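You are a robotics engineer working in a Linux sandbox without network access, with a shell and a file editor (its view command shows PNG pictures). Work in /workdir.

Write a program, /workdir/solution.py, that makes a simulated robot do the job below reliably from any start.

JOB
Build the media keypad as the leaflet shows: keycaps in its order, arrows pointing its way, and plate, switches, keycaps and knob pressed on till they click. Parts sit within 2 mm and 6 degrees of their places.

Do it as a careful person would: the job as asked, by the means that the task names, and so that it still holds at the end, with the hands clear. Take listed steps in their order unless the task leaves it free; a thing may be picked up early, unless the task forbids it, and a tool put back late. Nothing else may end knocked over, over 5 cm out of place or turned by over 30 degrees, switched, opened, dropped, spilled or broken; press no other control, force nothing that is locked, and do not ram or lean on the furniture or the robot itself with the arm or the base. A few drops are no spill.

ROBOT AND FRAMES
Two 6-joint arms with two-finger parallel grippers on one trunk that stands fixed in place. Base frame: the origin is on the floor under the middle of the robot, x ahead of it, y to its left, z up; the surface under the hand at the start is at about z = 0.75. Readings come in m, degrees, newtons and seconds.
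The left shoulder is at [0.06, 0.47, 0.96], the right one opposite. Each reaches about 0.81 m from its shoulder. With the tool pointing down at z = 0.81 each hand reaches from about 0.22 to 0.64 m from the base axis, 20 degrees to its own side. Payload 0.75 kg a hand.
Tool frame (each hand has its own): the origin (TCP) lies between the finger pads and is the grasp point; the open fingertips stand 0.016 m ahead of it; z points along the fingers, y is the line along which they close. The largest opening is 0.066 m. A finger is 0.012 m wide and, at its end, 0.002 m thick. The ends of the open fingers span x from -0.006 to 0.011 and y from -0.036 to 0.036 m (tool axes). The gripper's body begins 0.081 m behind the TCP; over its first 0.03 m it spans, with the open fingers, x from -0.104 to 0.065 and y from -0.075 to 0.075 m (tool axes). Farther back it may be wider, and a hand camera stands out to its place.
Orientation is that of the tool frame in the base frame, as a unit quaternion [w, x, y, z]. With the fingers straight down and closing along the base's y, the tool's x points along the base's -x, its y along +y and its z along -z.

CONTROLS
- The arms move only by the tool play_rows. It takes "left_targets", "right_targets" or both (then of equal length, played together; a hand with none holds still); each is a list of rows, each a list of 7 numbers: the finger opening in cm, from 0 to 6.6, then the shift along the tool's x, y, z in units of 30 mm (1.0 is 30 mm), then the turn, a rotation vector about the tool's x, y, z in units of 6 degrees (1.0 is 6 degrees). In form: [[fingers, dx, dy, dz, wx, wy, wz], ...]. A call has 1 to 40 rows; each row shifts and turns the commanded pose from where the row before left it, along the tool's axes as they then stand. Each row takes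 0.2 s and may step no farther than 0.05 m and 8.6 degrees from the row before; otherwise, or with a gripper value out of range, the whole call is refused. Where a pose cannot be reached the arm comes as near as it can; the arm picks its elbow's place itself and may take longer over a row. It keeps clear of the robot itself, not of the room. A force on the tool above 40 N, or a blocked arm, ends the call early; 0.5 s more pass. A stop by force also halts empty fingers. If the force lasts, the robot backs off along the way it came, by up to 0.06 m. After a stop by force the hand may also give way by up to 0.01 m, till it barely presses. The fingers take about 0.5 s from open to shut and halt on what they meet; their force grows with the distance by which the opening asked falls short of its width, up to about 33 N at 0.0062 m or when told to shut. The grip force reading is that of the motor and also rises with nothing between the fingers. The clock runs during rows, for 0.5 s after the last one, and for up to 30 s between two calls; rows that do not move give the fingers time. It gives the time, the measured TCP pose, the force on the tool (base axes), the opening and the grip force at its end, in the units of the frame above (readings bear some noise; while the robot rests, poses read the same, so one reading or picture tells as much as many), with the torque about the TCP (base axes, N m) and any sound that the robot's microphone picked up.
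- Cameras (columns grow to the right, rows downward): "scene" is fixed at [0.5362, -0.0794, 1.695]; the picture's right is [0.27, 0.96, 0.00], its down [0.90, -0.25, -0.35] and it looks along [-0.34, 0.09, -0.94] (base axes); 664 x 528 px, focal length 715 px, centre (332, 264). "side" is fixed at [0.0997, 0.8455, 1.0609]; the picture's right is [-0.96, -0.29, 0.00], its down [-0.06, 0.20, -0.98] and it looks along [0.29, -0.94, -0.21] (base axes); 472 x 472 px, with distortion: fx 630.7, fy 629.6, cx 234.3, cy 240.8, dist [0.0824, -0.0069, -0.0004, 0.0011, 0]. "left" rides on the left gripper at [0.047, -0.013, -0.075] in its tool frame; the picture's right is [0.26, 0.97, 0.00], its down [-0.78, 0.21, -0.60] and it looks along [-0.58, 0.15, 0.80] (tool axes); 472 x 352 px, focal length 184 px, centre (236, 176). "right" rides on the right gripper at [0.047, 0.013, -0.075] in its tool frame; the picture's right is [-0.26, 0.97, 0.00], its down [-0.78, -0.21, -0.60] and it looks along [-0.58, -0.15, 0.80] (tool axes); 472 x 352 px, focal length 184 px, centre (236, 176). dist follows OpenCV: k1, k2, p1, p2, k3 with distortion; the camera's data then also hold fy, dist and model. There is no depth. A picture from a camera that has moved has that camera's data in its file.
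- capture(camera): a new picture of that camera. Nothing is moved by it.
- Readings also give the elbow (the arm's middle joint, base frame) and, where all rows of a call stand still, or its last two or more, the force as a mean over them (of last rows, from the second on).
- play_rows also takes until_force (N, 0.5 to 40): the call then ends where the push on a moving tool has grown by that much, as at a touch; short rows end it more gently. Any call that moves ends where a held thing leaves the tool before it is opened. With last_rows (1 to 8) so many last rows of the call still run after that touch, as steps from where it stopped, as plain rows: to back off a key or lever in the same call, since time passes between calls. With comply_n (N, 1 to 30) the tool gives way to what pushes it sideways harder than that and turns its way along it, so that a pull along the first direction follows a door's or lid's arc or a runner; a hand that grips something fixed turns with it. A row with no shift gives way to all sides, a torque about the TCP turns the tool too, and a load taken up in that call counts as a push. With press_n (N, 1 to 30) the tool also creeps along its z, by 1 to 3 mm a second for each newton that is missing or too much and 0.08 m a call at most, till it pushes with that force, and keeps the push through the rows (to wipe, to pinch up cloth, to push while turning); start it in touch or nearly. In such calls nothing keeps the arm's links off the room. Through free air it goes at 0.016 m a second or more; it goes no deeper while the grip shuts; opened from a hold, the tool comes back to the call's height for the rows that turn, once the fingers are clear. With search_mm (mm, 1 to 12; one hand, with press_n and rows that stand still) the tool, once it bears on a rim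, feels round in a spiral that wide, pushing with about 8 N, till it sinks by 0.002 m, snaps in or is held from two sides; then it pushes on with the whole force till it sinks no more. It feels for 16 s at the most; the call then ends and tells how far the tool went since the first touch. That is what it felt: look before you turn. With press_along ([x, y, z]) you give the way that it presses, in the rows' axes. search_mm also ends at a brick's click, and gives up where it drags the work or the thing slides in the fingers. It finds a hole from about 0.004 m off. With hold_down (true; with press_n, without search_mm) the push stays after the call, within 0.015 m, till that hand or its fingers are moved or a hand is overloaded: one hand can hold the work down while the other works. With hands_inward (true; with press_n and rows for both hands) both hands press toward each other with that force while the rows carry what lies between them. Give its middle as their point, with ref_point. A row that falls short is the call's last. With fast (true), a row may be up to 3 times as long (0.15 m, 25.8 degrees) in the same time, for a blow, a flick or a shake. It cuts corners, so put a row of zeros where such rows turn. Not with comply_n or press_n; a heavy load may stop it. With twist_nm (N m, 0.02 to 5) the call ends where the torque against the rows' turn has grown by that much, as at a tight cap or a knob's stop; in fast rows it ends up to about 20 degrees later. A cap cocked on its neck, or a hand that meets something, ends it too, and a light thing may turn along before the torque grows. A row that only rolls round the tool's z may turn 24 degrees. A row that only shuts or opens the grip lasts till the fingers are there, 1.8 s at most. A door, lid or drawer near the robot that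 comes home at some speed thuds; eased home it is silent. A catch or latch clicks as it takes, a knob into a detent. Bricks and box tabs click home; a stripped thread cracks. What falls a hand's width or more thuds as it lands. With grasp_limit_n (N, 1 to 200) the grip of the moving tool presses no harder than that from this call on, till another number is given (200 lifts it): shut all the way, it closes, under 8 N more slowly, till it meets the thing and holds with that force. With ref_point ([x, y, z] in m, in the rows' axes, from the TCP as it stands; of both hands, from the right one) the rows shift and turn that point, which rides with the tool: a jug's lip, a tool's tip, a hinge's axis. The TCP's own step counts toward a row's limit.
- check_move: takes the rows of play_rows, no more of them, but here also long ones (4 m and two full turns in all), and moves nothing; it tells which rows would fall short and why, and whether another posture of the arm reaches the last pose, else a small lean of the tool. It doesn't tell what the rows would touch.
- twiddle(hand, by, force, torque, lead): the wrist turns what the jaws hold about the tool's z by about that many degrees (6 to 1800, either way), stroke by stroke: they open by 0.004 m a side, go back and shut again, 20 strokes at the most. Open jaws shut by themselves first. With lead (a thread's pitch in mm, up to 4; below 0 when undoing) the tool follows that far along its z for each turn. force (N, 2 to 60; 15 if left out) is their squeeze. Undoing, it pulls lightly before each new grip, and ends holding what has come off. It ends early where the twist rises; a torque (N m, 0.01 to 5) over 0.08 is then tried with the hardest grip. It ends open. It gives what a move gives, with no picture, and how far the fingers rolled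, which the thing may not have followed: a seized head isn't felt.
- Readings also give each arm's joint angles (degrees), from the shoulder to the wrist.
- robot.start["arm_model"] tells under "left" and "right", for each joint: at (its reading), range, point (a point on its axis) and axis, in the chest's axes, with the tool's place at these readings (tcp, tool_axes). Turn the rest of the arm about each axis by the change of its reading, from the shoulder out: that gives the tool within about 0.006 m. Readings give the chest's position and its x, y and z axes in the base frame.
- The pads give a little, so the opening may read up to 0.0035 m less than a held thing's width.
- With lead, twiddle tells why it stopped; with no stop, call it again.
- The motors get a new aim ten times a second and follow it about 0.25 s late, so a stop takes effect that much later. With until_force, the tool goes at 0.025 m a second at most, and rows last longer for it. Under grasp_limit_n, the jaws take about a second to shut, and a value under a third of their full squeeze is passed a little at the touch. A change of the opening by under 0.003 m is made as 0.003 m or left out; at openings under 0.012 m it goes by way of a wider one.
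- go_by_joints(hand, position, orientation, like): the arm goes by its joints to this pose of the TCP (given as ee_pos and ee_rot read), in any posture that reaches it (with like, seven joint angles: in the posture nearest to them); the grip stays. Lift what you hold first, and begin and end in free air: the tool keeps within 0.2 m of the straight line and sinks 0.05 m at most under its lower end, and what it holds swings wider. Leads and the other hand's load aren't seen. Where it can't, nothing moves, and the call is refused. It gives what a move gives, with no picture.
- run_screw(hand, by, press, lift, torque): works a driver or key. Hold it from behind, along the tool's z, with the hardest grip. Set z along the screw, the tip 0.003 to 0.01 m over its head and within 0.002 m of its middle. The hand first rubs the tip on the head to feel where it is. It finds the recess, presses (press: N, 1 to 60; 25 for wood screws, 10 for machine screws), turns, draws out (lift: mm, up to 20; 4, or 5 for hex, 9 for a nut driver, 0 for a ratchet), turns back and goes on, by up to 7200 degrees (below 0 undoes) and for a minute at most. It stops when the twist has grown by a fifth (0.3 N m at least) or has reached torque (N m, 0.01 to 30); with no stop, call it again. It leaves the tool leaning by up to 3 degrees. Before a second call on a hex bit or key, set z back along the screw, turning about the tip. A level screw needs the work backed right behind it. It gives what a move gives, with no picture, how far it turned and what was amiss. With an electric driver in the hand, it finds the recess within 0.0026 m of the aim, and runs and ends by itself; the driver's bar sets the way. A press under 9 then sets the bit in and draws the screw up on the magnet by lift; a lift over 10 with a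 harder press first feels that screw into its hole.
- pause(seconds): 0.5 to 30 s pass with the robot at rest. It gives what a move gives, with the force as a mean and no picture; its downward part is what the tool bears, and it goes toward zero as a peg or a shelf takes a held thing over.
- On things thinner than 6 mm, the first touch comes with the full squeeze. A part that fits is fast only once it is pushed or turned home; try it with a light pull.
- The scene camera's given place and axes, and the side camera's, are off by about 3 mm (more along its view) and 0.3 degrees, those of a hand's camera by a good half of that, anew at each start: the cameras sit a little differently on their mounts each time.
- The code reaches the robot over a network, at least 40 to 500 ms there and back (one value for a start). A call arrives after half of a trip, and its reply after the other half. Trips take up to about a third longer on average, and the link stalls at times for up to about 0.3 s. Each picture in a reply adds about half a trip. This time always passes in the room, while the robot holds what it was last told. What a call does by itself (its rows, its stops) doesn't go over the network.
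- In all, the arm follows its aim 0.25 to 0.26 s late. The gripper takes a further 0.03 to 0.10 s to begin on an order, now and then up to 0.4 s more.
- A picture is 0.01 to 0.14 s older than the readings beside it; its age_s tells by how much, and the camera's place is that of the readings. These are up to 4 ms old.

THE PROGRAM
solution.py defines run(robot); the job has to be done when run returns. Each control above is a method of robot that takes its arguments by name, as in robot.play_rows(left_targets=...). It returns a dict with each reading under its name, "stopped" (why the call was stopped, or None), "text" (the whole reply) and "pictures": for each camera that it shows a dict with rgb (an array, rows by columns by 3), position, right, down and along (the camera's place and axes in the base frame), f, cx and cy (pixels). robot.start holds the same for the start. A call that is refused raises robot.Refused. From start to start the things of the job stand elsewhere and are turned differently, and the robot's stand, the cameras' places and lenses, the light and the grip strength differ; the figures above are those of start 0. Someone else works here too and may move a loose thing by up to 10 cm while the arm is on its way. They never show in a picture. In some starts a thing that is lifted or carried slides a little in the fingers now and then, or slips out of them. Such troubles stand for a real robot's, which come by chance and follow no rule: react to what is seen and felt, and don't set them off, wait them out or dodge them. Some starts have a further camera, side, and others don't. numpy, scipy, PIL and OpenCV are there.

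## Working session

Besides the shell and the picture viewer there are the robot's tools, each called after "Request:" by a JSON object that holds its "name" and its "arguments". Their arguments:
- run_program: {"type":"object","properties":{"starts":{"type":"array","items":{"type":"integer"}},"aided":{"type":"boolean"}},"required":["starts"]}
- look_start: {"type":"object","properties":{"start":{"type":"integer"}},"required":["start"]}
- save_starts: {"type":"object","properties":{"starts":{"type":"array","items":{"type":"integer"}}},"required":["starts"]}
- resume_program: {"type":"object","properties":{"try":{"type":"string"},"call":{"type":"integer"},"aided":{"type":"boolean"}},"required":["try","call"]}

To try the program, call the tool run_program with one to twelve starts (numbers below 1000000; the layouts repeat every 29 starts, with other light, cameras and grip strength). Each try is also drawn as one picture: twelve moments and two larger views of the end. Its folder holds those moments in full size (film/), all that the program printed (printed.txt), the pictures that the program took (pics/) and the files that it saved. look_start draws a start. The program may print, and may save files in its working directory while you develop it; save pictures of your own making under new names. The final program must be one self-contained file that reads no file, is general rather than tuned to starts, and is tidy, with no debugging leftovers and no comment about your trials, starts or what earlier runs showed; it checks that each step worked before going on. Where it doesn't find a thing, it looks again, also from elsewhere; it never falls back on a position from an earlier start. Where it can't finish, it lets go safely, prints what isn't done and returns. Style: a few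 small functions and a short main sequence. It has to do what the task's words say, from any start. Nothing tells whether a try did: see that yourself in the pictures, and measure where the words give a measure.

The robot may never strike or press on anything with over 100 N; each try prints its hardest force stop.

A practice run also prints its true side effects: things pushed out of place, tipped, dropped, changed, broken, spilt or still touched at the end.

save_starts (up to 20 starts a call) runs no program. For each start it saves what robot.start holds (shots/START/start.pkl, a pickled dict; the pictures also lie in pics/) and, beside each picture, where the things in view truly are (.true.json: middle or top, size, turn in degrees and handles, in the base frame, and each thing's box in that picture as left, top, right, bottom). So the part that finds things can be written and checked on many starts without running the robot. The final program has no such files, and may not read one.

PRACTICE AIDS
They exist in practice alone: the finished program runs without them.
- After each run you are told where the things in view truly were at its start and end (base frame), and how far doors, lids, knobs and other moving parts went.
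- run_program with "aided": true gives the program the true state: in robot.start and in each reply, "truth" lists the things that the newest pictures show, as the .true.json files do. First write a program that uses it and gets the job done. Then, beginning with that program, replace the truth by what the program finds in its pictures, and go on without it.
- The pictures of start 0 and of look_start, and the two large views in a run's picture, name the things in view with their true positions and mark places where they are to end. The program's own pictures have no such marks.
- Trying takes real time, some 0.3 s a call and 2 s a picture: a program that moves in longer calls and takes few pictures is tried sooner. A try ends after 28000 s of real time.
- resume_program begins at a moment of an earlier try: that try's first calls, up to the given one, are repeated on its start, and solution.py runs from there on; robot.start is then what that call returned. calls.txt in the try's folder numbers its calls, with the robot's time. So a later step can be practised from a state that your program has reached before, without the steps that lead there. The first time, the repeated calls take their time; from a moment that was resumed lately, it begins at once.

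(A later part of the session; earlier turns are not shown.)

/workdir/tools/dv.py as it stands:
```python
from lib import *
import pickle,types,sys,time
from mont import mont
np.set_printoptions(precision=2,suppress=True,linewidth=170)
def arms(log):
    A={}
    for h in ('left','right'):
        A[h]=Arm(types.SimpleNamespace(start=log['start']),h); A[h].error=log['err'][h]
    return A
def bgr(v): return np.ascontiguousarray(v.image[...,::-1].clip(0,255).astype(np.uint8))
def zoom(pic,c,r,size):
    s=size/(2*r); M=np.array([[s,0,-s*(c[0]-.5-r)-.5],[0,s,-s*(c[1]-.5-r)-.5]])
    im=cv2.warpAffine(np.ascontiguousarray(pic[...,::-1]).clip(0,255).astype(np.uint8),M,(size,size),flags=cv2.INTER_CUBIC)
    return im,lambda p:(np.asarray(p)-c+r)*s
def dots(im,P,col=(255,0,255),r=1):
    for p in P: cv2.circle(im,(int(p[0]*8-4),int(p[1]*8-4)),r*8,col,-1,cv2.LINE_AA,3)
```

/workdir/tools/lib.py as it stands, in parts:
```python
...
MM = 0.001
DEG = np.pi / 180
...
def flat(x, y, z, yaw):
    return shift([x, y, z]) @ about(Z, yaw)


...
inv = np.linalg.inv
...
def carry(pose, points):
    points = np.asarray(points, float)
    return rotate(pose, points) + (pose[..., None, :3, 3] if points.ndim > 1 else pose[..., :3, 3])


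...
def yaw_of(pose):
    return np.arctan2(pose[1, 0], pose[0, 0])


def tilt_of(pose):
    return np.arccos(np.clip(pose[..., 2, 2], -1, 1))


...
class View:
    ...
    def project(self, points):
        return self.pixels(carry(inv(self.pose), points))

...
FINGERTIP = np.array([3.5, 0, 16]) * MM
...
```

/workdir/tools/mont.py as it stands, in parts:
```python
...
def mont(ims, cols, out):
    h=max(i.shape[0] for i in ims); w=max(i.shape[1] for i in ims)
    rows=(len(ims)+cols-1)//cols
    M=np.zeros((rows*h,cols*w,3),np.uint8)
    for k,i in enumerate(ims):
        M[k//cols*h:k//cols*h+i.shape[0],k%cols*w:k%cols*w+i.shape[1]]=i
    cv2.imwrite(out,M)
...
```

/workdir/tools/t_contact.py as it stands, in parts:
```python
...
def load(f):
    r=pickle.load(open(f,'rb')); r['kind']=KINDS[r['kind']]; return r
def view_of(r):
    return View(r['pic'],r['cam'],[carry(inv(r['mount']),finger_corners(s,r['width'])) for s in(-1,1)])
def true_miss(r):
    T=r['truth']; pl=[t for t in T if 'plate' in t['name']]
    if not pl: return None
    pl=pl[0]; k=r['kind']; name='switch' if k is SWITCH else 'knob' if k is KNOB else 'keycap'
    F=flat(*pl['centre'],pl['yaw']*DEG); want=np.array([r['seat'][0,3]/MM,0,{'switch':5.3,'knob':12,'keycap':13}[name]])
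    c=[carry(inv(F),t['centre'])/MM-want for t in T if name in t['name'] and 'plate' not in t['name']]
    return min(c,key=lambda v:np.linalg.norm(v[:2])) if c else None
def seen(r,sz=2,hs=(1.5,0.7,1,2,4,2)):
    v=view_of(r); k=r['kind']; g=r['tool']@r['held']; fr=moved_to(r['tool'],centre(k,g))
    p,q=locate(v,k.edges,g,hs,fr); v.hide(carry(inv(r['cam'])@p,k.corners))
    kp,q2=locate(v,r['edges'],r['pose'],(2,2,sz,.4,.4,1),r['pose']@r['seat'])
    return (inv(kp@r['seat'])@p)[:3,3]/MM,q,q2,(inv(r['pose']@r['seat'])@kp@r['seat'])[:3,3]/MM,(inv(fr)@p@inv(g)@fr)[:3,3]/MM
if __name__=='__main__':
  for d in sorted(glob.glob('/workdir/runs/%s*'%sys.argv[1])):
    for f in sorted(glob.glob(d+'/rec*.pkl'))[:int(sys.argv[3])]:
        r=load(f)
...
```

```bash
cd /workdir; sed -n 151,200p runs/062_start311/out.txt | cut -c1-150; cd tools; cat pics.py; python3 t_contact.py 062_start311 switch 60 | cut -c1-170 | head -60
```

```text
  > insert #282 t442 
   measure_held pic29 q0.54 [0.1 -0.7 0.5 -1.6 0.1 -0.3]
   line_up pic29 q0.73 [0.3 0.5 0.1 0.1 0.0 -0.0]
   > lower #287 t446 left 5
    settle 2 [-0.1 0.7 0.3 0.1 -0.1 0.2]
    slide [-0.3 -0.3 -0.6 0.1 -0.1 0.0] F [-11.2  11.6   4.5]
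    slide [-0.5 -1.6 -4.8 0.3 -0.1 0.0] F [ 1.8 -1.6 11.2]
   < lower [ 1.4 -0.8  3.8]
   measure_held pic30 q0.55 [0.1 -0.2 0.4 -0.0 -0.1 -0.0]
   line_up pic30 q0.73 [-0.5 -0.1 -0.8 0.1 0.2 0.1]
   > lower #294 t456 left 5
    settle 3 [-0.1 0.2 0.2 0.1 0.1 -0.1]
    slide [-0.2 -0.8 -0.6 0.2 0.2 -0.1] F [-6.8  6.7  4.2]
    slide [-0.3 -0.9 -4.5 0.2 0.0 -0.0] F [ 5.  -4.8 11.1]
   < lower [ 0.7 -0.5  3.5]
   measure_held pic31 q0.56 [-0.0 -0.1 0.2 -0.0 0.2 -0.1]
   line_up pic31 q0.72 [0.3 -0.3 -0.4 0.0 0.0 -0.2]
   > lower #302 t466 left 5
    settle 5 [0.3 0.2 1.2 0.1 0.0 0.2]
    slide [-0.0 -0.8 -1.3 0.1 0.0 0.0] F [-8.4  8.6  2.3]
    slide [-0.1 -1.3 -5.1 0.2 0.1 0.0] F [-0.5 -1.  10.8]
   < lower [ 0.8 -0.8  4.1]
   measure_held pic32 q0.50 [0.0 0.0 0.0 0.1 0.0 -0.2]
   line_up pic32 q0.71 [0.1 0.7 0.6 0.0 -0.2 0.1]
   > lower #312 t481 left 5
    settle 6 [0.5 -0.0 0.8 0.1 -0.2 0.1]
    slide [0.9 -1.0 -2.3 0.4 0.2 0.1] F [-3.8  2.7  2.7]
    slide [0.7 -1.6 -6.0 0.5 0.1 -0.4] F [-7.6  6.9  9.4]
   < lower [ 0.5 -1.6  5. ]
   measure_held pic33 q0.56 [-0.0 -0.0 -0.1 -0.2 0.1 0.1]
   line_up pic33 q0.73 [0.0 -0.8 -0.9 0.1 0.0 -0.1]
   > lower #323 t498 left 5
    settle 9 [0.2 -0.8 0.8 -0.2 0.0 -0.2]
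    slide [-0.7 -1.2 -2.5 0.2 -0.2 -0.0] F [ 1.4 -2.   3.2]
    slide [-0.8 -1.4 -5.6 0.3 -0.1 -0.0] F [-3.3  2.6  9.3]
   < lower [ 1.4 -0.5  4.7]
   measure_held pic34 q0.53 [-0.0 0.1 0.1 0.4 -0.0 0.0]
   line_up pic34 q0.71 [-0.2 1.3 0.7 0.0 -0.2 -0.0]
   > lower #337 t521 left 5
    settle 1 [0.1 -0.2 -1.5 0.1 0.0 -0.1]
    slide [0.1 0.2 -1.2 0.0 -0.0 -0.1] F [-0.8  1.   4.7]
    slide [-0.1 -0.1 -5.1 0.0 -0.0 -0.1] F [-11.   11.8   8.6]
   < lower [-0.   0.   4.1]
   measure_held pic35 q0.54 [0.0 -0.1 0.0 -0.4 -0.1 0.1]
   line_up pic35 q0.73 [0.1 -0.6 -0.0 0.0 0.1 0.0]
   > lower #343 t528 left 5
    settle 9 [0.8 0.8 0.6 -0.4 -0.1 -0.2]
    slide [0.3 0.2 -1.3 -0.3 -0.2 -0.1] F [-2.2  2.4  4.2]
    slide [0.1 -0.7 -5.2 -0.0 -0.2 -0.0] F [ 0.3 -1.  10.4]
   < lower [ 0.3 -0.6  4.2]
from dv import *
import glob
# run tags scale cols [crop radius]
d=sorted(glob.glob(f'/workdir/runs/{sys.argv[1]}*'),key=len)[0]
P=pickle.load(open(d+'/pics.pkl','rb')); tags=sys.argv[2].split(','); ims=[]; k=float(sys.argv[3])
for i,(tag,pic,C,T,w,truth,fits,side) in enumerate(P):
    if tag in tags or str(i) in tags or tags==['all'] or any('-' in t and int(t.split('-')[0])<=i<=int(t.split('-')[1]) for t in tags):
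        im=255*(pic['rgb']/255.)**.8; v=View(pic,C)
        if len(sys.argv)>5:
            c=v.project(fits[0][2][:3,3] if fits and np.ptp(fits[0][0][:,0])<.05 else carry(T,[0.005,0,.035])); r=int(sys.argv[5]); im,f=zoom(im,c,r,int(2*r*k))
        else: im=cv2.resize(im[...,::-1].astype(np.uint8),None,fx=k,fy=k,interpolation=cv2.INTER_CUBIC); f=lambda p:p*k
        for e,g,p in fits: dots(im,f(seen_edges(v,e,inv(C)@p)[1]),(255,0,255),1)
        cv2.putText(im,f'{i} {tag} {side[0]}',(3,14),0,.45,(0,255,255),1); ims.append(im)
mont(ims,int(sys.argv[4]),'/workdir/tmp/a.png')
rt311 001 hover   true   1.8  -1.4  10.7 | seen   1.8  -1.3  10.9 | arm                   | dk  -0.1   0.1   0.2 q0.53 0.72
rt311 002 off     true  -1.1   0.0   4.7 | seen  -1.8   0.1   4.7 | arm  -0.4   1.6   3.8 | dk  -0.3  -0.1  -0.6 q0.51 0.72
rt311 003 contact true  -1.1   0.0   3.7 | seen  -0.3   0.7   3.6 | arm  -0.2   0.9   3.5 | dk   0.2   0.3   0.0 q0.51 0.69
rt311 004 contact true  -0.3   0.7   3.7 | seen   0.1   0.7   3.8 | arm  -0.1   1.2   4.1 | dk  -0.1   0.6   0.3 q0.53 0.69
rt311 005 contact true   0.4   1.4   4.7 | seen   0.8   2.0   5.1 | arm   0.8   1.5   5.0 | dk  -0.1  -0.3  -0.2 q0.52 0.69
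rt311 006 contact true  -1.1   0.0   3.7 | seen  -0.3   0.8   4.0 | arm  -0.7   1.4   4.7 | dk  -0.3   0.7   0.7 q0.52 0.70
rt311 007 contact true  -0.3   0.7   3.7 | seen  -0.1   0.7   3.9 | arm  -0.0   0.0   4.1 | dk   0.2  -0.7   0.2 q0.54 0.70
rt311 008 contact true   0.4   0.0   3.7 | seen   0.9   0.7   3.7 | arm   0.2   0.6   4.2 | dk  -0.2  -0.1   0.2 q0.52 0.68
rt311 009 contact true  -2.5  -1.4   4.7 | seen  -2.1  -1.1   5.3 | arm  -1.5  -0.7   5.6 | dk  -0.2   0.3   0.3 q0.53 0.72
rt311 010 contact true  -0.3   0.7   3.7 | seen  -0.3   0.8   4.2 | arm  -0.1  -0.3   4.6 | dk   0.1  -0.3   0.3 q0.53 0.70
rt311 011 contact true   0.4  -1.4   4.7 | seen   0.3  -1.5   5.2 | arm  -0.6   0.3   6.4 | dk  -1.0   1.1   1.1 q0.53 0.72
rt311 012 contact true   1.1   0.7   3.7 | seen   0.6   0.8   3.7 | arm  -0.7   1.1   4.4 | dk   0.1   0.4   0.4 q0.52 0.68
rt311 013 contact true  -3.2  -0.7   4.7 | seen  -3.2  -0.3   5.2 | arm  -1.7  -0.3   5.1 | dk  -0.4   0.1   0.0 q0.56 0.73
rt311 014 contact true  -1.1   2.8   4.7 | seen  -0.0   2.8   5.1 | arm  -0.2   1.4   5.7 | dk  -0.0   0.3   0.5 q0.54 0.71
rt311 015 contact true  -1.1   0.0   3.7 | seen  -0.3   0.1   4.0 | arm  -0.3   1.2   4.3 | dk  -0.1  -0.3   0.1 q0.54 0.70
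rt311 016 hover   true   1.1  -0.7   9.7 | seen   1.4  -0.4   9.8 | arm                   | dk   0.0  -0.1   0.1 q0.58 0.73
rt311 017 contact true  -0.3   0.7   3.7 | seen   0.1   0.8   4.1 | arm  -0.3   0.8   3.6 | dk  -0.2   0.1  -0.2 q0.56 0.69
rt311 018 contact true  -1.8  -0.7   4.7 | seen  -1.7  -0.7   5.3 | arm  -1.4   0.8   5.9 | dk   0.2   1.4   0.7 q0.54 0.71
rt311 019 contact true  -0.3   0.7   3.7 | seen  -0.2   0.9   4.3 | arm  -0.3   0.8   4.7 | dk   0.0  -0.0   0.4 q0.56 0.70
rt311 020 contact true  -0.3   0.7   3.7 | seen   0.0   0.9   4.3 | arm  -0.3   0.8   4.4 | dk  -0.2   0.0   0.2 q0.56 0.70
rt311 021 contact true  -0.3   0.7   3.7 | seen  -0.1   0.6   4.4 | arm  -0.4   0.5   4.6 | dk  -0.1   0.1   0.4 q0.56 0.70
rt311 022 contact true   0.4   1.4   3.7 | seen   0.3   0.8   4.2 | arm  -0.1   1.3   6.0 | dk   0.3   0.6   1.7 q0.56 0.69
rt311 023 contact true  -1.1   0.0   4.7 | seen  -1.0  -0.4   5.6 | arm  -0.1  -0.1   5.6 | dk   0.1   0.1   0.1 q0.55 0.72
rt311 024 contact true   0.4   1.4   3.7 | seen   1.0   0.9   4.3 | arm   0.9   0.3   4.2 | dk  -0.2   0.2  -0.3 q0.54 0.70
rt311 025 contact true  -0.3   0.7   3.7 | seen  -0.0   0.5   4.5 | arm  -0.3   0.8   4.5 | dk  -0.2  -0.4   0.1 q0.56 0.69
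rt311 026 contact true   0.4   1.4   3.7 | seen   0.5   0.9   4.6 | arm  -1.1   1.3   4.8 | dk  -0.2   0.5  -0.0 q0.55 0.70
rt311 027 contact true  -1.8  -0.7   4.7 | seen  -1.3  -1.0   5.1 | arm   0.0   0.7   6.6 | dk  -0.3   1.5   1.4 q0.57 0.70
rt311 028 contact true  -0.3   0.7   3.7 | seen  -0.1   0.8   4.4 | arm  -0.2  -0.4   4.7 | dk   0.0   0.3   0.4 q0.55 0.70
rt311 029 contact true  -0.3   0.7   3.7 | seen  -0.2   1.0   4.6 | arm  -0.7   2.3   4.9 | dk  -0.5  -0.1   0.3 q0.56 0.69
rt311 030 hover   true   2.5   0.7   9.7 | seen   2.1   0.1   9.5 | arm                   | dk   0.0   0.1   0.3 q0.58 0.72
rt311 031 off     true   2.5  -2.1   4.7 | seen   1.7  -2.1   5.0 | arm  -0.5  -0.1   4.1 | dk   0.0  -0.2  -0.9 q0.53 0.68
rt311 032 contact true   0.4   0.0   3.7 | seen   0.1   0.0   4.2 | arm  -0.8   0.5   4.5 | dk  -0.9   0.6   0.4 q0.56 0.69
rt311 033 contact true  -0.3  -2.1   4.7 | seen  -1.0  -2.1   5.4 | arm  -0.8   1.1   7.4 | dk  -0.0   3.1   1.9 q0.55 0.70
rt311 034 contact true  -0.3   0.7   3.7 | seen   0.0   0.4   4.5 | arm   0.1   0.7   4.7 | dk   0.2   0.3   0.3 q0.57 0.70
rt311 035 contact true   0.4   0.0   3.7 | seen  -0.2  -0.4   4.5 | arm  -0.4  -0.5   4.4 | dk  -0.1  -0.2  -0.0 q0.56 0.70
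rt311 036 contact true   0.4   1.4   3.7 | seen   0.5   0.7   4.4 | arm   0.5   1.0   4.8 | dk  -0.2   0.2   0.2 q0.56 0.69
rt311 037 contact true   0.4   2.8   4.7 | seen   0.7   2.5   5.1 | arm  -0.2   1.9   5.1 | dk  -0.1  -0.3  -0.1 q0.55 0.69
rt311 038 contact true  -2.5   2.8   4.7 | seen  -1.6   2.8   5.6 | arm  -1.4   2.8   6.0 | dk  -0.6   0.2   0.3 q0.55 0.72
rt311 039 contact true   0.4   1.4   4.7 | seen   0.7   1.5   5.0 | arm   1.0   1.0   4.7 | dk   0.4   0.4  -0.4 q0.55 0.70
rt311 040 contact true   0.4   0.0   3.7 | seen   0.6  -0.2   4.3 | arm   0.4   0.7   4.5 | dk  -0.4   0.3  -0.1 q0.56 0.68
rt311 041 contact true   1.1   0.7   3.7 | seen   0.9   0.8   4.3 | arm  -0.4   0.9   4.9 | dk  -0.1   0.2   0.2 q0.54 0.69
rt311 042 contact true  -3.9   0.0   4.7 | seen  -3.2   0.0   5.5 | arm  -1.4   0.9   5.9 | dk   0.1   0.9   0.5 q0.57 0.69
rt311 043 contact true   1.1   9.2   7.7 | seen   1.4   9.4   8.1 | arm   0.8   7.5   8.4 | dk  -0.4   0.1   0.4 q0.60 0.70
rt311 044 contact true  -2.5  -1.4   4.7 | seen  -1.9  -0.9   5.4 | arm  -2.0   0.9   5.7 | dk  -0.2   0.2   0.3 q0.56 0.69
rt311 045 hover   true   0.4   0.0   9.7 | seen   0.7   0.4   9.7 | arm                   | dk   0.1  -0.1  -0.1 q0.60 0.75
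rt311 046 off     true  -1.1   0.5   3.7 | seen  -0.3   0.8   4.0 | arm  -1.3  -0.2   3.5 | dk  -0.4   0.3  -0.1 q0.57 0.72
rt311 047 contact true  -0.4  -0.2   2.7 | seen  -0.1   0.3   3.0 | arm  -0.1   0.4   3.0 | dk  -0.2  -0.1  -0.1 q0.56 0.72
rt311 048 pushed  true  -0.4  -0.2   3.7 | seen   0.2   0.8   4.0 | arm  -0.1   0.4   3.0 | dk  -0.0  -0.4  -0.1 q0.55 0.72
rt311 049 hover   true  -0.3  -2.0   8.7 | seen  -1.0  -1.5   9.6 | arm                   | dk   0.1   0.1   0.4 q0.59 0.72
rt311 050 contact true  -0.3   0.8   4.7 | seen  -0.6   1.3   5.4 | arm  -0.4   1.2   4.5 | dk   0.3  -0.1  -0.7 q0.61 0.70
rt311 051 contact true  -1.0   0.1   4.7 | seen  -1.1   0.2   5.5 | arm  -1.1   0.8   6.2 | dk  -0.0   0.6   0.8 q0.63 0.72
rt311 052 contact true   0.4   0.1   0.7 | seen  -0.1   0.1   1.2 | arm   0.1  -0.5   1.7 | dk  -0.1  -0.6   0.2 q0.58 0.73
rt311 053 clicked true   0.4   0.1   0.7 | seen  -0.1   0.0   0.8 | arm   0.1  -0.5   1.7 | dk  -0.1  -0.8   0.3 q0.59 0.73
rt311 054 hover   true   0.4   1.1  10.7 | seen   0.1   1.2  10.4 | arm                   | dk   0.1   0.1   0.3 q0.52 0.73
rt311 055 contact true   0.4  -0.3   2.7 | seen  -0.6   0.1   2.2 | arm  -0.3   0.5   1.7 | dk  -0.0   0.3  -0.5 q0.61 0.72
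rt311 056 pushed  true   0.4  -0.3   2.7 | seen  -0.5   0.1   2.2 | arm  -0.3   0.5   1.7 | dk   0.1   0.2  -0.4 q0.60 0.72
rt311 057 hover   true   2.6  -1.3  12.7 | seen   2.4  -1.2  12.4 | arm                   | dk  -0.0   0.1   0.2 q0.65 0.72
rt311 058 off     true   3.3   3.6   4.7 | seen   2.0   3.7   4.6 | arm   0.5   2.3   4.2 | dk  -0.1   0.1  -0.3 q0.59 0.68
rt311 059 contact true   0.5   0.8   3.7 | seen   0.3   0.5   3.6 | arm  -0.4   0.6   3.7 | dk  -0.9  -0.2  -0.2 q0.61 0.72
rt311 060 contact true   0.5   0.8   3.7 | seen   0.1   0.6   3.9 | arm   0.0   0.7   4.3 | dk  -0.1   0.0   0.3 q0.62 0.71
```

```bash
cd /workdir/tools; cat > t_yaw.py <<'E'
from t_contact import *
for d in sorted(glob.glob('/workdir/runs/%s*'%sys.argv[1])):
    for f in sorted(glob.glob(d+'/rec*.pkl')):
        r=load(f)
        if sys.argv[2] not in r['kind'].name or r['what']=='hover': continue
        T=r['truth']; pl=[t for t in T if 'plate' in t['name']]
        if not pl: continue
        pl=pl[0]; F=flat(*pl['centre'],pl['yaw']*DEG); want=np.array([r['seat'][0,3]/MM,0,5.3])
        c=[t for t in T if sys.argv[2] in t['name'] and 'plate' not in t['name']]
        if not c: continue
        t=min(c,key=lambda t:np.linalg.norm((carry(inv(F),t['centre'])/MM-want)[:2]))
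        m=true_miss(r)
        if np.hypot(*m[:2])>1.2: continue
        bel=inv(r['pose']@r['seat'])@r['tool']@r['held']
        print(f[21:-4].replace('/rec',' '),r['what'][:5],m.round(1),'dyaw %.1f'%((t['yaw']-pl['yaw']+45)%90-45),'tilt',t.get('tilt'),pl.get('tilt'),'believed tilt %.1f yaw %.1f'%(tilt_of(bel)/DEG,(yaw_of(bel)/DEG+45)%90-45), 'tool tilt %.1f'%(180-tilt_of(r['tool'])/DEG),'w%.1f'%(r['width']/MM))
E
python3 t_yaw.py 062 switch | cut -c1-150 | awk 'NR%2==1 || NR>35' | head -75
```

```text
rt302 002 conta [ 0.2 -0.1  1.7] dyaw -1.0 tilt 2 0 believed tilt 0.0 yaw -0.0 tool tilt 1.9 w14.3
rt302 005 conta [ 0.8 -0.2  1.7] dyaw 0.0 tilt 2 0 believed tilt 0.1 yaw -0.1 tool tilt 1.0 w14.3
rt302 008 conta [0.5 0.3 1.7] dyaw -1.0 tilt 1 0 believed tilt 0.3 yaw 0.0 tool tilt 0.6 w14.3
rt302 011 conta [-0.2 -0.9  1.7] dyaw 0.0 tilt 1 0 believed tilt 0.2 yaw -0.2 tool tilt 1.0 w14.3
rt302 015 conta [-0.3 -0.4  0.7] dyaw -1.0 tilt 1 0 believed tilt 0.2 yaw -0.0 tool tilt 1.0 w13.9
rt306 003 conta [0.3 1.  0.7] dyaw 0.0 tilt 2 0 believed tilt 0.0 yaw -0.0 tool tilt 2.9 w13.9
rt306 006 conta [-0.1  0.5  0.7] dyaw 0.0 tilt 2 0 believed tilt 0.3 yaw 0.2 tool tilt 1.4 w13.8
rt306 009 conta [0.5 0.3 1.7] dyaw 0.0 tilt 2 0 believed tilt 0.2 yaw 0.1 tool tilt 1.9 w13.5
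rt306 013 conta [ 0.1 -0.2 -0.3] dyaw 0.0 tilt 1 0 believed tilt 0.2 yaw 0.2 tool tilt 2.5 w13.9
rt306 016 click [ 0.7 -0.5 -0.3] dyaw 0.0 tilt 1 0 believed tilt 0.4 yaw -0.0 tool tilt 2.7 w13.7
rt309 004 click [0.1 0.1 0.7] dyaw 0.0 tilt 2 0 believed tilt 0.5 yaw 0.1 tool tilt 4.0 w14.4
rt309 007 click [ 0.1 -0.6  0.7] dyaw 1.0 tilt 1 0 believed tilt 0.4 yaw -0.1 tool tilt 4.3 w14.4
rt309 011 click [ 0.  -0.3  0.7] dyaw -1.0 tilt 3 0 believed tilt 0.5 yaw -0.1 tool tilt 3.1 w14.4
rt309 015 click [-0.1  0.1  0.7] dyaw 0.0 tilt 2 0 believed tilt 0.5 yaw -0.6 tool tilt 3.3 w14.4
rt309 019 click [-0.1  0.8  0.7] dyaw 0.0 tilt 1 0 believed tilt 0.3 yaw -0.3 tool tilt 4.2 w14.4
rt311 003 conta [-1.1  0.   3.7] dyaw 0.0 tilt 1 0 believed tilt 0.2 yaw 0.0 tool tilt 1.5 w14.4
rt311 006 conta [-1.1  0.   3.7] dyaw 0.0 tilt 1 0 believed tilt 0.3 yaw 0.0 tool tilt 1.9 w14.4
rt311 008 conta [0.4 0.  3.7] dyaw 0.0 tilt 1 0 believed tilt 0.2 yaw 0.0 tool tilt 1.7 w14.4
rt311 010 conta [-0.3  0.7  3.7] dyaw 0.0 tilt 1 0 believed tilt 0.2 yaw -0.1 tool tilt 1.9 w14.4
rt311 015 conta [-1.1  0.   3.7] dyaw 0.0 tilt 1 0 believed tilt 0.4 yaw -0.1 tool tilt 1.9 w14.4
rt311 017 conta [-0.3  0.7  3.7] dyaw 0.0 tilt 1 0 believed tilt 0.3 yaw 0.1 tool tilt 2.2 w14.4
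rt311 019 conta [-0.3  0.7  3.7] dyaw 0.0 tilt 2 0 believed tilt 0.1 yaw -0.1 tool tilt 2.3 w14.4
rt311 020 conta [-0.3  0.7  3.7] dyaw 0.0 tilt 2 0 believed tilt 0.2 yaw 0.0 tool tilt 2.4 w14.4
rt311 021 conta [-0.3  0.7  3.7] dyaw 0.0 tilt 2 0 believed tilt 0.1 yaw -0.2 tool tilt 2.4 w14.4
rt311 023 conta [-1.1  0.   4.7] dyaw 0.0 tilt 1 0 believed tilt 0.4 yaw -0.1 tool tilt 1.9 w14.4
rt311 025 conta [-0.3  0.7  3.7] dyaw 0.0 tilt 2 0 believed tilt 0.1 yaw -0.1 tool tilt 2.8 w14.4
rt311 028 conta [-0.3  0.7  3.7] dyaw 0.0 tilt 1 0 believed tilt 0.4 yaw -0.0 tool tilt 2.6 w14.4
rt311 029 conta [-0.3  0.7  3.7] dyaw 0.0 tilt 2 0 believed tilt 0.4 yaw -0.0 tool tilt 3.3 w14.4
rt311 032 conta [0.4 0.  3.7] dyaw -1.0 tilt 2 0 believed tilt 0.2 yaw 0.1 tool tilt 2.4 w14.4
rt311 034 conta [-0.3  0.7  3.7] dyaw -1.0 tilt 2 0 believed tilt 0.2 yaw 0.1 tool tilt 2.1 w14.4
rt311 035 conta [0.4 0.  3.7] dyaw -1.0 tilt 2 0 believed tilt 0.2 yaw 0.1 tool tilt 2.1 w14.4
rt311 040 conta [0.4 0.  3.7] dyaw -1.0 tilt 3 0 believed tilt 0.5 yaw 0.1 tool tilt 3.2 w14.4
rt311 046 off [-1.1  0.5  3.7] dyaw 1.0 tilt 1 0 believed tilt 0.5 yaw 0.0 tool tilt 1.0 w14.4
rt311 047 conta [-0.4 -0.2  2.7] dyaw 1.0 tilt 1 0 believed tilt 0.3 yaw -0.0 tool tilt 1.4 w14.4
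rt311 048 pushe [-0.4 -0.2  3.7] dyaw 1.0 tilt 1 0 believed tilt 0.7 yaw -0.1 tool tilt 1.0 w14.4
rt311 050 conta [-0.3  0.8  4.7] dyaw 0.0 tilt 2 0 believed tilt 0.2 yaw 0.1 tool tilt 1.7 w14.4
rt311 051 conta [-1.   0.1  4.7] dyaw 0.0 tilt 2 0 believed tilt 0.2 yaw 0.0 tool tilt 1.9 w14.4
rt311 052 conta [0.4 0.1 0.7] dyaw 0.0 tilt 2 0 believed tilt 0.1 yaw 0.0 tool tilt 2.0 w14.4
rt311 053 click [0.4 0.1 0.7] dyaw 0.0 tilt 2 0 believed tilt 0.2 yaw 0.0 tool tilt 1.9 w14.4
rt311 055 conta [ 0.4 -0.3  2.7] dyaw 0.0 tilt 2 0 believed tilt 0.2 yaw 0.1 tool tilt 1.6 w14.4
rt311 056 pushe [ 0.4 -0.3  2.7] dyaw 0.0 tilt 1 0 believed tilt 0.4 yaw 0.1 tool tilt 1.4 w14.4
rt311 059 conta [0.5 0.8 3.7] dyaw 2.0 tilt 1 0 believed tilt 0.3 yaw -0.1 tool tilt 2.4 w14.4
rt311 060 conta [0.5 0.8 3.7] dyaw 1.0 tilt 1 0 believed tilt 0.2 yaw -0.0 tool tilt 2.9 w14.4
rt311 061 conta [-0.2  0.   3.7] dyaw 1.0 tilt 1 0 believed tilt 0.2 yaw -0.3 tool tilt 3.0 w14.4
rt311 063 conta [0.5 0.8 3.7] dyaw 1.0 tilt 1 0 believed tilt 0.1 yaw 0.1 tool tilt 3.2 w14.4
rt311 064 conta [0.5 0.8 3.7] dyaw 1.0 tilt 1 0 believed tilt 0.1 yaw 0.1 tool tilt 3.5 w14.4
rt311 065 conta [-0.9  0.7  4.7] dyaw 1.0 tilt 1 0 believed tilt 0.1 yaw -0.0 tool tilt 3.4 w14.4
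rt311 066 conta [-0.2  0.   3.7] dyaw 1.0 tilt 1 0 believed tilt 0.1 yaw -0.1 tool tilt 3.7 w14.4
rt311 067 conta [-0.9 -0.7  3.7] dyaw 1.0 tilt 0 0 believed tilt 0.1 yaw 0.0 tool tilt 3.7 w14.4
rt311 068 conta [1.2 0.1 4.7] dyaw 0.0 tilt 1 0 believed tilt 0.1 yaw -0.0 tool tilt 3.8 w14.4
rt311 071 conta [ 0.5 -0.6  3.7] dyaw 1.0 tilt 1 0 believed tilt 0.2 yaw -0.1 tool tilt 5.0 w14.4
rt327 002 conta [-0.6 -0.1  0.7] dyaw 0.0 tilt 0 0 believed tilt 0.0 yaw 0.0 tool tilt 0.4 w13.4
rt327 003 click [-0.6 -0.1  0.7] dyaw 0.0 tilt 0 0 believed tilt 0.1 yaw 0.0 tool tilt 0.4 w13.7
rt327 007 conta [ 0.3 -0.3  0.7] dyaw 0.0 tilt 0 0 believed tilt 0.2 yaw 0.2 tool tilt 0.6 w13.0
rt327 008 click [ 0.3 -0.3  0.7] dyaw 0.0 tilt 0 0 believed tilt 0.1 yaw 0.2 tool tilt 0.7 w13.0
rt327 010 conta [ 0.2 -0.1  0.7] dyaw 0.0 tilt 0 0 believed tilt 0.0 yaw 0.4 tool tilt 0.3 w13.0
rt327 011 click [-0.8  0.2  0.7] dyaw 0.0 tilt 0 0 believed tilt 0.0 yaw 0.3 tool tilt 0.3 w13.0
rt327 014 conta [ 0.1  0.  -0.3] dyaw 0.0 tilt 1 0 believed tilt 0.1 yaw 0.3 tool tilt 0.7 w13.0
rt327 016 conta [0.  0.2 0.7] dyaw 0.0 tilt 2 0 believed tilt 0.1 yaw 0.2 tool tilt 2.5 w13.0
rt327 017 click [0.  0.2 0.7] dyaw 0.0 tilt 0 0 believed tilt 0.3 yaw 0.4 tool tilt 2.4 w13.0
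```

```bash
cd /workdir/tools; cat > t_hold.py <<'E'
from t_contact import *
for d in sorted(glob.glob('/workdir/runs/%s*'%sys.argv[1])):
    last=None
    for f in sorted(glob.glob(d+'/rec*.pkl')):
        r=load(f)
        if sys.argv[2] not in r['kind'].name or r['what']!='hover': continue
        print(f[21:-4].replace('/rec',' '),(carry(inv(r['held']),FINGERTIP)/MM).round(1),'w%.1f'%(r['width']/MM),(r['tool'][:3,3]/MM).round(), (r['tool'][:2,0]).round(1))
E
python3 t_hold.py 062 switch; python3 - <<'E'
from t_contact import *
ims=[]
for n in (3,8,47,48,52,55):
    r=load('/workdir/runs/062_start311/rec%03d.pkl'%n); v=view_of(r)
    im,f=zoom(255*(r['pic']['rgb']/255.)**.8,v.project(carry(r['tool'],[0.005,0,.02])),50,400); ims.append(im)
mont(ims,3,'/workdir/tmp/a.png')
E
ls ../runs/062_start311/film ../runs/062_start311 | head -40
```

```text
rt302 001 [ 0.3 -1.4  7.2] w14.3 [456. 152. 816.] [1.  0.3]
rt302 004 [ 0.5 -0.   6.3] w14.3 [443. 146. 815.] [-1.  -0.3]
rt302 007 [ 0.1 -0.4  6.6] w14.3 [425. 144. 817.] [-1.  -0.3]
rt302 010 [-1.2 -0.   4.3] w14.3 [407. 139. 813.] [-1.  -0.3]
rt302 013 [ 0.2 -0.5  8.1] w14.1 [388. 131. 821.] [-1.  -0.3]
rt306 001 [0.  0.5 7.6] w13.9 [285. 227. 818.] [-0.3 -1. ]
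rt306 005 [-0.6 -0.2  7.1] w13.8 [280. 202. 818.] [0.3 1. ]
rt306 008 [-0.7  0.1  8.2] w13.5 [276. 190. 819.] [-0.2 -1. ]
rt306 011 [-0.2  0.7  6.7] w13.9 [269. 166. 819.] [0.2 1. ]
rt306 014 [-0.   0.4  7.7] w13.8 [263. 148. 818.] [0.3 1. ]
rt309 001 [-0.1  0.8  7. ] w14.4 [445. 105. 818.] [-0. -1.]
rt309 005 [0.4 0.2 7.4] w14.4 [444. 117. 818.] [0. 1.]
rt309 008 [-0. -0.  7.] w14.4 [443. 136. 817.] [0. 1.]
rt309 012 [-0.2 -0.   7.9] w14.4 [445. 154. 818.] [0. 1.]
rt309 016 [0.6 0.2 6.6] w14.4 [445. 175. 814.] [0. 1.]
rt311 001 [-0.2 -0.4  5.1] w14.4 [441.  88. 814.] [-0.7 -0.7]
rt311 016 [-0.2  1.5  4.6] w14.4 [443.  88. 812.] [-0.7 -0.7]
rt311 030 [-0.1  0.9  4.6] w14.4 [443.  86. 813.] [-0.7 -0.7]
rt311 045 [0.6 0.2 6.3] w14.4 [445.  87. 813.] [-0.7 -0.7]
rt311 049 [-0.9 -0.2  7.1] w14.4 [431.  75. 816.] [-0.7 -0.7]
rt311 054 [-0.1 -0.8  6. ] w14.4 [418.  58. 815.] [-0.7 -0.7]
rt311 057 [-0.3  1.9  5.4] w14.5 [403.  47. 815.] [-0.7 -0.7]
rt327 001 [-0.7  0.1  5.8] w13.7 [258. 179. 817.] [-1.  -0.3]
rt327 004 [0.3 0.1 7.1] w13.0 [275. 185. 818.] [-1.  -0.3]
rt327 009 [-0.2  0.2  7.1] w13.0 [293. 192. 820.] [-1.  -0.3]
rt327 012 [ 0.1 -0.1  7.2] w13.0 [310. 198. 818.] [-1.  -0.3]
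rt327 015 [-0.5  0.1  7.2] w13.2 [324. 202. 818.] [1.  0.3]
../runs/062_start311:
calls.txt
ck1108.pkl
ck1160.pkl
ck1198.pkl
ck139.pkl
ck224.pkl
ck454.pkl
ck50.pkl
ck699.pkl
ck948.pkl
film
film.png
out.txt
pics
pics.pkl
printed.txt
rec001.pkl
rec002.pkl
rec003.pkl
rec004.pkl
rec005.pkl
rec006.pkl
rec007.pkl
rec008.pkl
rec009.pkl
rec010.pkl
rec011.pkl
rec012.pkl
rec013.pkl
rec014.pkl
rec015.pkl
rec016.pkl
rec017.pkl
rec018.pkl
rec019.pkl
rec020.pkl
rec021.pkl
rec022.pkl
rec023.pkl
```

View /workdir/tmp/a.png

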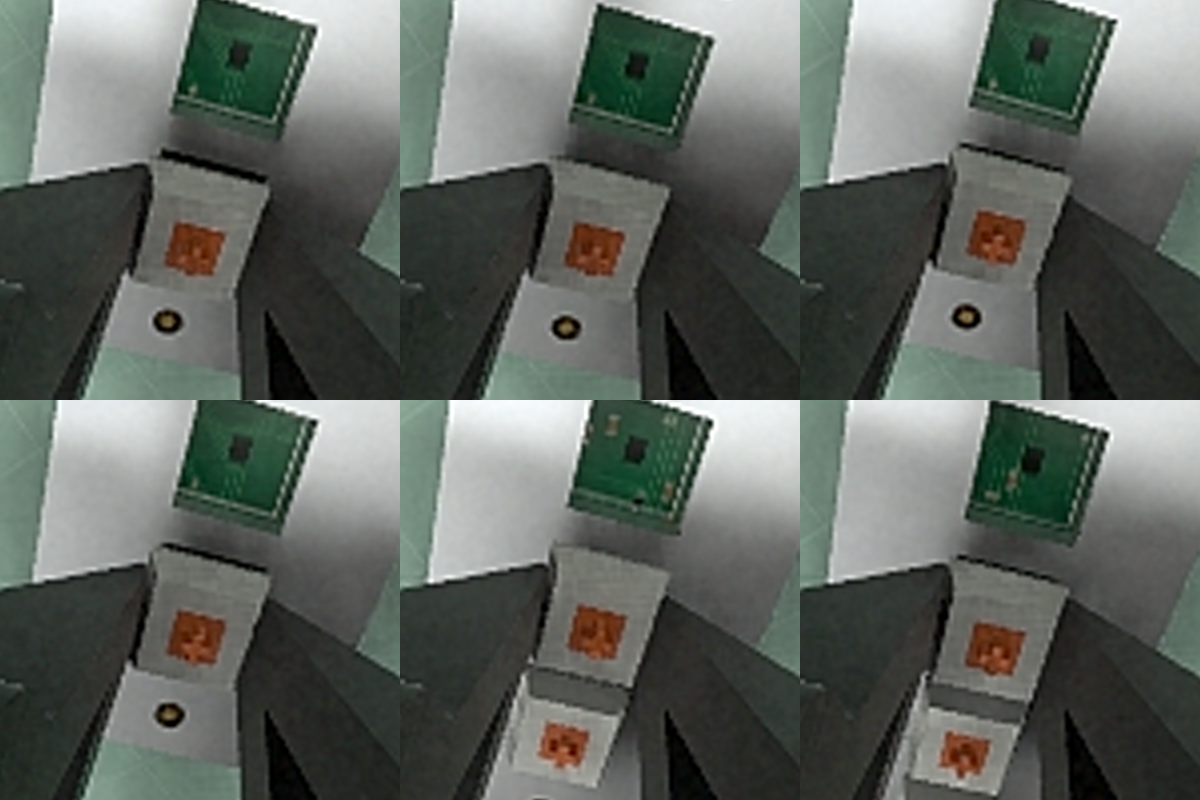

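```bash
cd /workdir/tools; cat > t_cap.py <<'E'
from t_contact import *
rows=[]
for d in sorted(glob.glob('/workdir/runs/%s*'%sys.argv[1])):
    for f in sorted(glob.glob(d+'/rec*.pkl')):
        r=load(f)
        if sys.argv[2] not in r['kind'].name or r['what']=='hover': continue
        t=true_miss(r)
        if t is None: continue
        s,q,q2,dk,dp=seen(r); m=r['miss']
        rows.append((t[2]>2.2,np.hypot(*s[:2]),'%s %-7s %-5s true %.1f %.1f | seen %.1f %.1f | arm %.1f %.1f'%(f[23:-4].replace('/rec',' '),r['what'],r['kind'].name[:5],np.hypot(*t[:2]),t[2],np.hypot(*s[:2]),s[2],np.hypot(*m[:2]),m[2])))
for r in sorted(rows):
    if r[1]<2.6 or not r[0]: print(r[2])
E
python3 t_cap.py 062 keycap; grep -A12 "> calibrate" ../runs/062_start311/out.txt | head -20; cat ../src/g_cal.py
```

```text
327 037 clicked white true 0.1 0.0 | seen 0.0 -0.3 | arm 0.6 -0.4
306 031 clicked yello true 0.6 0.0 | seen 0.3 -0.9 | arm 0.6 0.5
306 030 contact yello true 0.5 1.0 | seen 0.3 0.2 | arm 0.6 0.5
309 028 contact green true 0.2 1.0 | seen 0.3 -0.5 | arm 0.5 -0.7
306 029 off     yello true 0.5 1.0 | seen 0.3 0.4 | arm 1.7 0.6
309 031 off     yello true 1.1 1.0 | seen 0.4 1.2 | arm 1.9 0.1
306 035 contact white true 0.2 1.0 | seen 0.4 0.0 | arm 0.3 0.3
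302 036 clicked white true 0.1 0.0 | seen 0.4 -0.8 | arm 0.9 1.4
327 036 contact white true 0.1 1.0 | seen 0.5 0.5 | arm 0.6 -0.4
306 021 clicked blue  true 1.0 0.0 | seen 0.5 -1.1 | arm 0.3 0.6
306 036 clicked white true 0.2 0.0 | seen 0.5 -0.9 | arm 0.3 0.3
302 035 contact white true 0.1 1.0 | seen 0.5 0.8 | arm 0.9 1.4
302 021 clicked blue  true 0.9 0.0 | seen 0.5 -1.0 | arm 0.5 1.2
327 035 off     white true 0.1 1.0 | seen 0.5 0.8 | arm 1.3 -0.2
327 021 contact blue  true 0.9 1.0 | seen 0.6 -0.1 | arm 0.7 -0.2
309 027 off     green true 1.0 1.0 | seen 0.6 -0.4 | arm 2.9 -0.6
309 029 clicked green true 0.2 0.0 | seen 0.6 -0.6 | arm 0.5 -0.7
306 026 clicked green true 1.1 0.0 | seen 0.6 -1.0 | arm 0.9 -0.0
306 040 contact red k true 0.7 1.0 | seen 0.6 -0.2 | arm 0.8 -0.3
302 020 contact blue  true 0.9 1.0 | seen 0.6 0.5 | arm 0.5 1.2
306 033 off     white true 0.2 1.0 | seen 0.6 0.5 | arm 1.0 0.3
302 031 clicked yello true 0.2 0.0 | seen 0.7 -1.0 | arm 0.7 0.6
327 022 clicked blue  true 0.9 0.0 | seen 0.7 -0.8 | arm 0.7 -0.2
309 024 clicked blue  true 0.1 0.0 | seen 0.7 0.7 | arm 0.4 1.9
306 024 off     green true 0.9 1.0 | seen 0.7 0.6 | arm 1.3 0.2
302 024 off     green true 0.5 1.0 | seen 0.7 0.6 | arm 1.5 1.1
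302 019 off     blue  true 0.9 1.0 | seen 0.8 0.3 | arm 0.9 0.5
306 020 contact blue  true 1.0 1.0 | seen 0.8 0.3 | arm 0.3 0.6
302 025 contact green true 0.5 1.0 | seen 0.8 0.4 | arm 0.8 -0.1
327 041 contact red k true 1.0 1.0 | seen 0.8 -0.7 | arm 0.3 -1.2
302 030 contact yello true 0.4 1.0 | seen 0.8 0.8 | arm 0.7 0.6
306 041 clicked red k true 0.7 0.0 | seen 0.8 -1.6 | arm 0.8 -0.3
302 040 contact red k true 0.2 1.0 | seen 0.8 -0.3 | arm 0.9 0.3
306 025 contact green true 0.9 1.0 | seen 0.9 0.4 | arm 0.9 -0.0
302 026 clicked green true 0.5 0.0 | seen 0.9 -1.5 | arm 0.8 -0.1
327 039 off     red k true 0.2 1.0 | seen 0.9 -0.3 | arm 0.7 -0.1
306 018 off     blue  true 0.5 1.0 | seen 0.9 0.4 | arm 1.0 -0.2
302 041 clicked red k true 0.2 0.0 | seen 0.9 -2.0 | arm 0.9 0.3
327 042 clicked red k true 0.2 0.0 | seen 1.0 -2.1 | arm 0.3 -1.2
327 019 off     blue  true 0.8 1.0 | seen 1.0 -0.1 | arm 0.9 -0.2
306 038 off     red k true 0.4 2.0 | seen 1.3 0.2 | arm 0.9 -0.8
327 029 off     yello true 0.2 1.0 | seen 1.5 -0.5 | arm 0.9 0.1
309 023 contact blue  true 0.9 1.0 | seen 1.5 2.7 | arm 0.4 1.9
327 031 contact yello true 1.2 2.0 | seen 1.8 0.2 | arm 0.5 -0.2
327 026 contact green true 0.7 1.0 | seen 1.8 -1.0 | arm 0.2 -0.5
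327 027 pushed  green true 1.1 1.0 | seen 1.9 -1.1 | arm 0.2 -0.5
327 032 pushed  yello true 1.0 0.0 | seen 3.0 -1.7 | arm 0.5 -0.2
309 032 off     yello true 6.2 1.0 | seen 5.0 0.7 | arm 1.3 0.0
302 033 off     white true 0.1 3.0 | seen 0.6 2.4 | arm 1.9 1.5
302 023 off     green true 2.0 3.0 | seen 1.2 1.5 | arm 0.7 1.0
306 023 off     green true 2.1 3.0 | seen 1.4 1.6 | arm 0.6 1.1
309 033 contact yello true 3.0 3.0 | seen 1.6 2.3 | arm 0.9 1.4
302 034 off     white true 1.3 4.0 | seen 1.7 3.0 | arm 0.7 3.6
306 019 off     blue  true 1.7 3.0 | seen 2.0 2.8 | arm 1.0 2.4
302 018 off     blue  true 2.3 3.0 | seen 2.1 2.3 | arm 1.1 1.9
309 034 pushed  yello true 3.3 3.0 | seen 2.1 1.6 | arm 0.9 1.4
309 022 off     blue  true 2.3 3.0 | seen 2.2 4.3 | arm 0.7 4.1
302 039 off     red k true 1.2 3.0 | seen 2.4 1.0 | arm 0.5 1.7
327 034 off     white true 3.1 3.0 | seen 2.4 2.7 | arm 1.3 3.1
306 028 off     yello true 2.6 3.0 | seen 2.6 2.4 | arm 0.2 2.0
  > calibrate #6 t15 right 
  > calibrate #30 t48 left 
 > fit_circuit_board #50 t74 
  > back_on_stands #50 t74  circuit board
  > take_big #50 t74  case
   > measure_big #50 t74  case
    measure_big pic1 q0.84 [-2.1 2.3 0.5 -0.1 0.1 -0.0]
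    measure_big pic1 q0.84 [2.1 -2.3 0.6 0.1 -0.1 -0.0]
   settle 7 [0.2 0.1 1.4 0.2 -0.3 -0.1]
   slide [-0.0 0.8 1.3 -0.1 0.0 0.0] F [-9.5 13.   3.4]
   width 0.0457
  < take_big [402.2 46.4 761.0 -0.0 -0.0 -135.2]
  > lay_down #66 t100  case
   measure_held_big pic2 q0.84 [-0.4 0.3 -0.4 -0.0 0.5 -0.0]
def parking(arm):
    """The arm's joints when it is drawn in, and when it is then swung outward, out of the scene camera's sight."""
    eye, swings = np.array(arm.robot.start["pictures"]["scene"]["position"]), np.sign(arm.shoulder[1]) * np.arange(0, 121, 15) * DEG
    bases = shift(arm.shoulder) @ about(Z, swings)
    poses = bases @ pointing_down([0.18, 0, 0.04], 0)
    stops = arm.inverse(poses)
    elbows, wrists = carry(bases @ about(Y, stops[:, 1]), UPPER_ARM), carry(poses, -HAND * Z)
    limbs = np.linspace([bases[:, :3, 3], elbows, wrists], [elbows, wrists, poses[:, :3, 3]], 5, axis=1).reshape(15, -1, 1, 3) - eye
    radii = np.r_[[0.05] * 5, [0.04] * 5, 0.06, 0.08, 0.11, 0.08, 0.05][:, None, None]
    sights = unit(at_height(np.mgrid[230:581:30, -280:481:30].reshape(2, -1).T, MAT_Z / MM) - eye)
    hidden = ((np.linalg.norm(np.cross(limbs, sights), axis=-1) < radii) & ((limbs * sights).sum(-1) > 0)).any(0).mean(-1)
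    return stops[0], stops[np.argmin(hidden + 0.01 * abs(swings))]


def calibrate(arm, board, marks):
    """Looks at the board from several sides and learns how the arm's readings are off."""
    side, shots, arm.error = np.sign(arm.shoulder[1]), [], 0 * arm.error
    stops = [(200, -70, 150, 0, 0), (180, -30, 110, -60, 20), (180, -30, 100, 60, -10), (70, -60, 120, 50, 15),
             (70, -40, 100, -50, -10), (0, -70, 150, 0, 25), (0, -20, 100, 70, 0), (-80, -50, 110, -30, 10),
             (130, -50, 90, -85, 0), (130, -40, 130, 20, -15)]
    for along, across, height, yaw, lean in stops:
        point = carry(board, np.array([-side * (along + 40 * (side < 0)), across, height]) * MM)
        out = (point - arm.shoulder) * [1, 1, 0]
        point -= unit(out) * max(0, np.linalg.norm(out) - 0.53)
        point[0] = np.clip(point[0], 0.26, 1)
        goal = pointing_down(point, np.arctan2(out[1], out[0]) + yaw * DEG, -lean * DEG)
        if arm.reaches(goal):
            arm.swing(arm.joints_for(goal))
            shots.append(arm.snap())
    arm.error, quality = fit_errors(arm, shots, board, marks)
    if quality < 0.3:
        raise Trouble(f"the {arm.side} hand's camera does not show the board as expected")
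```

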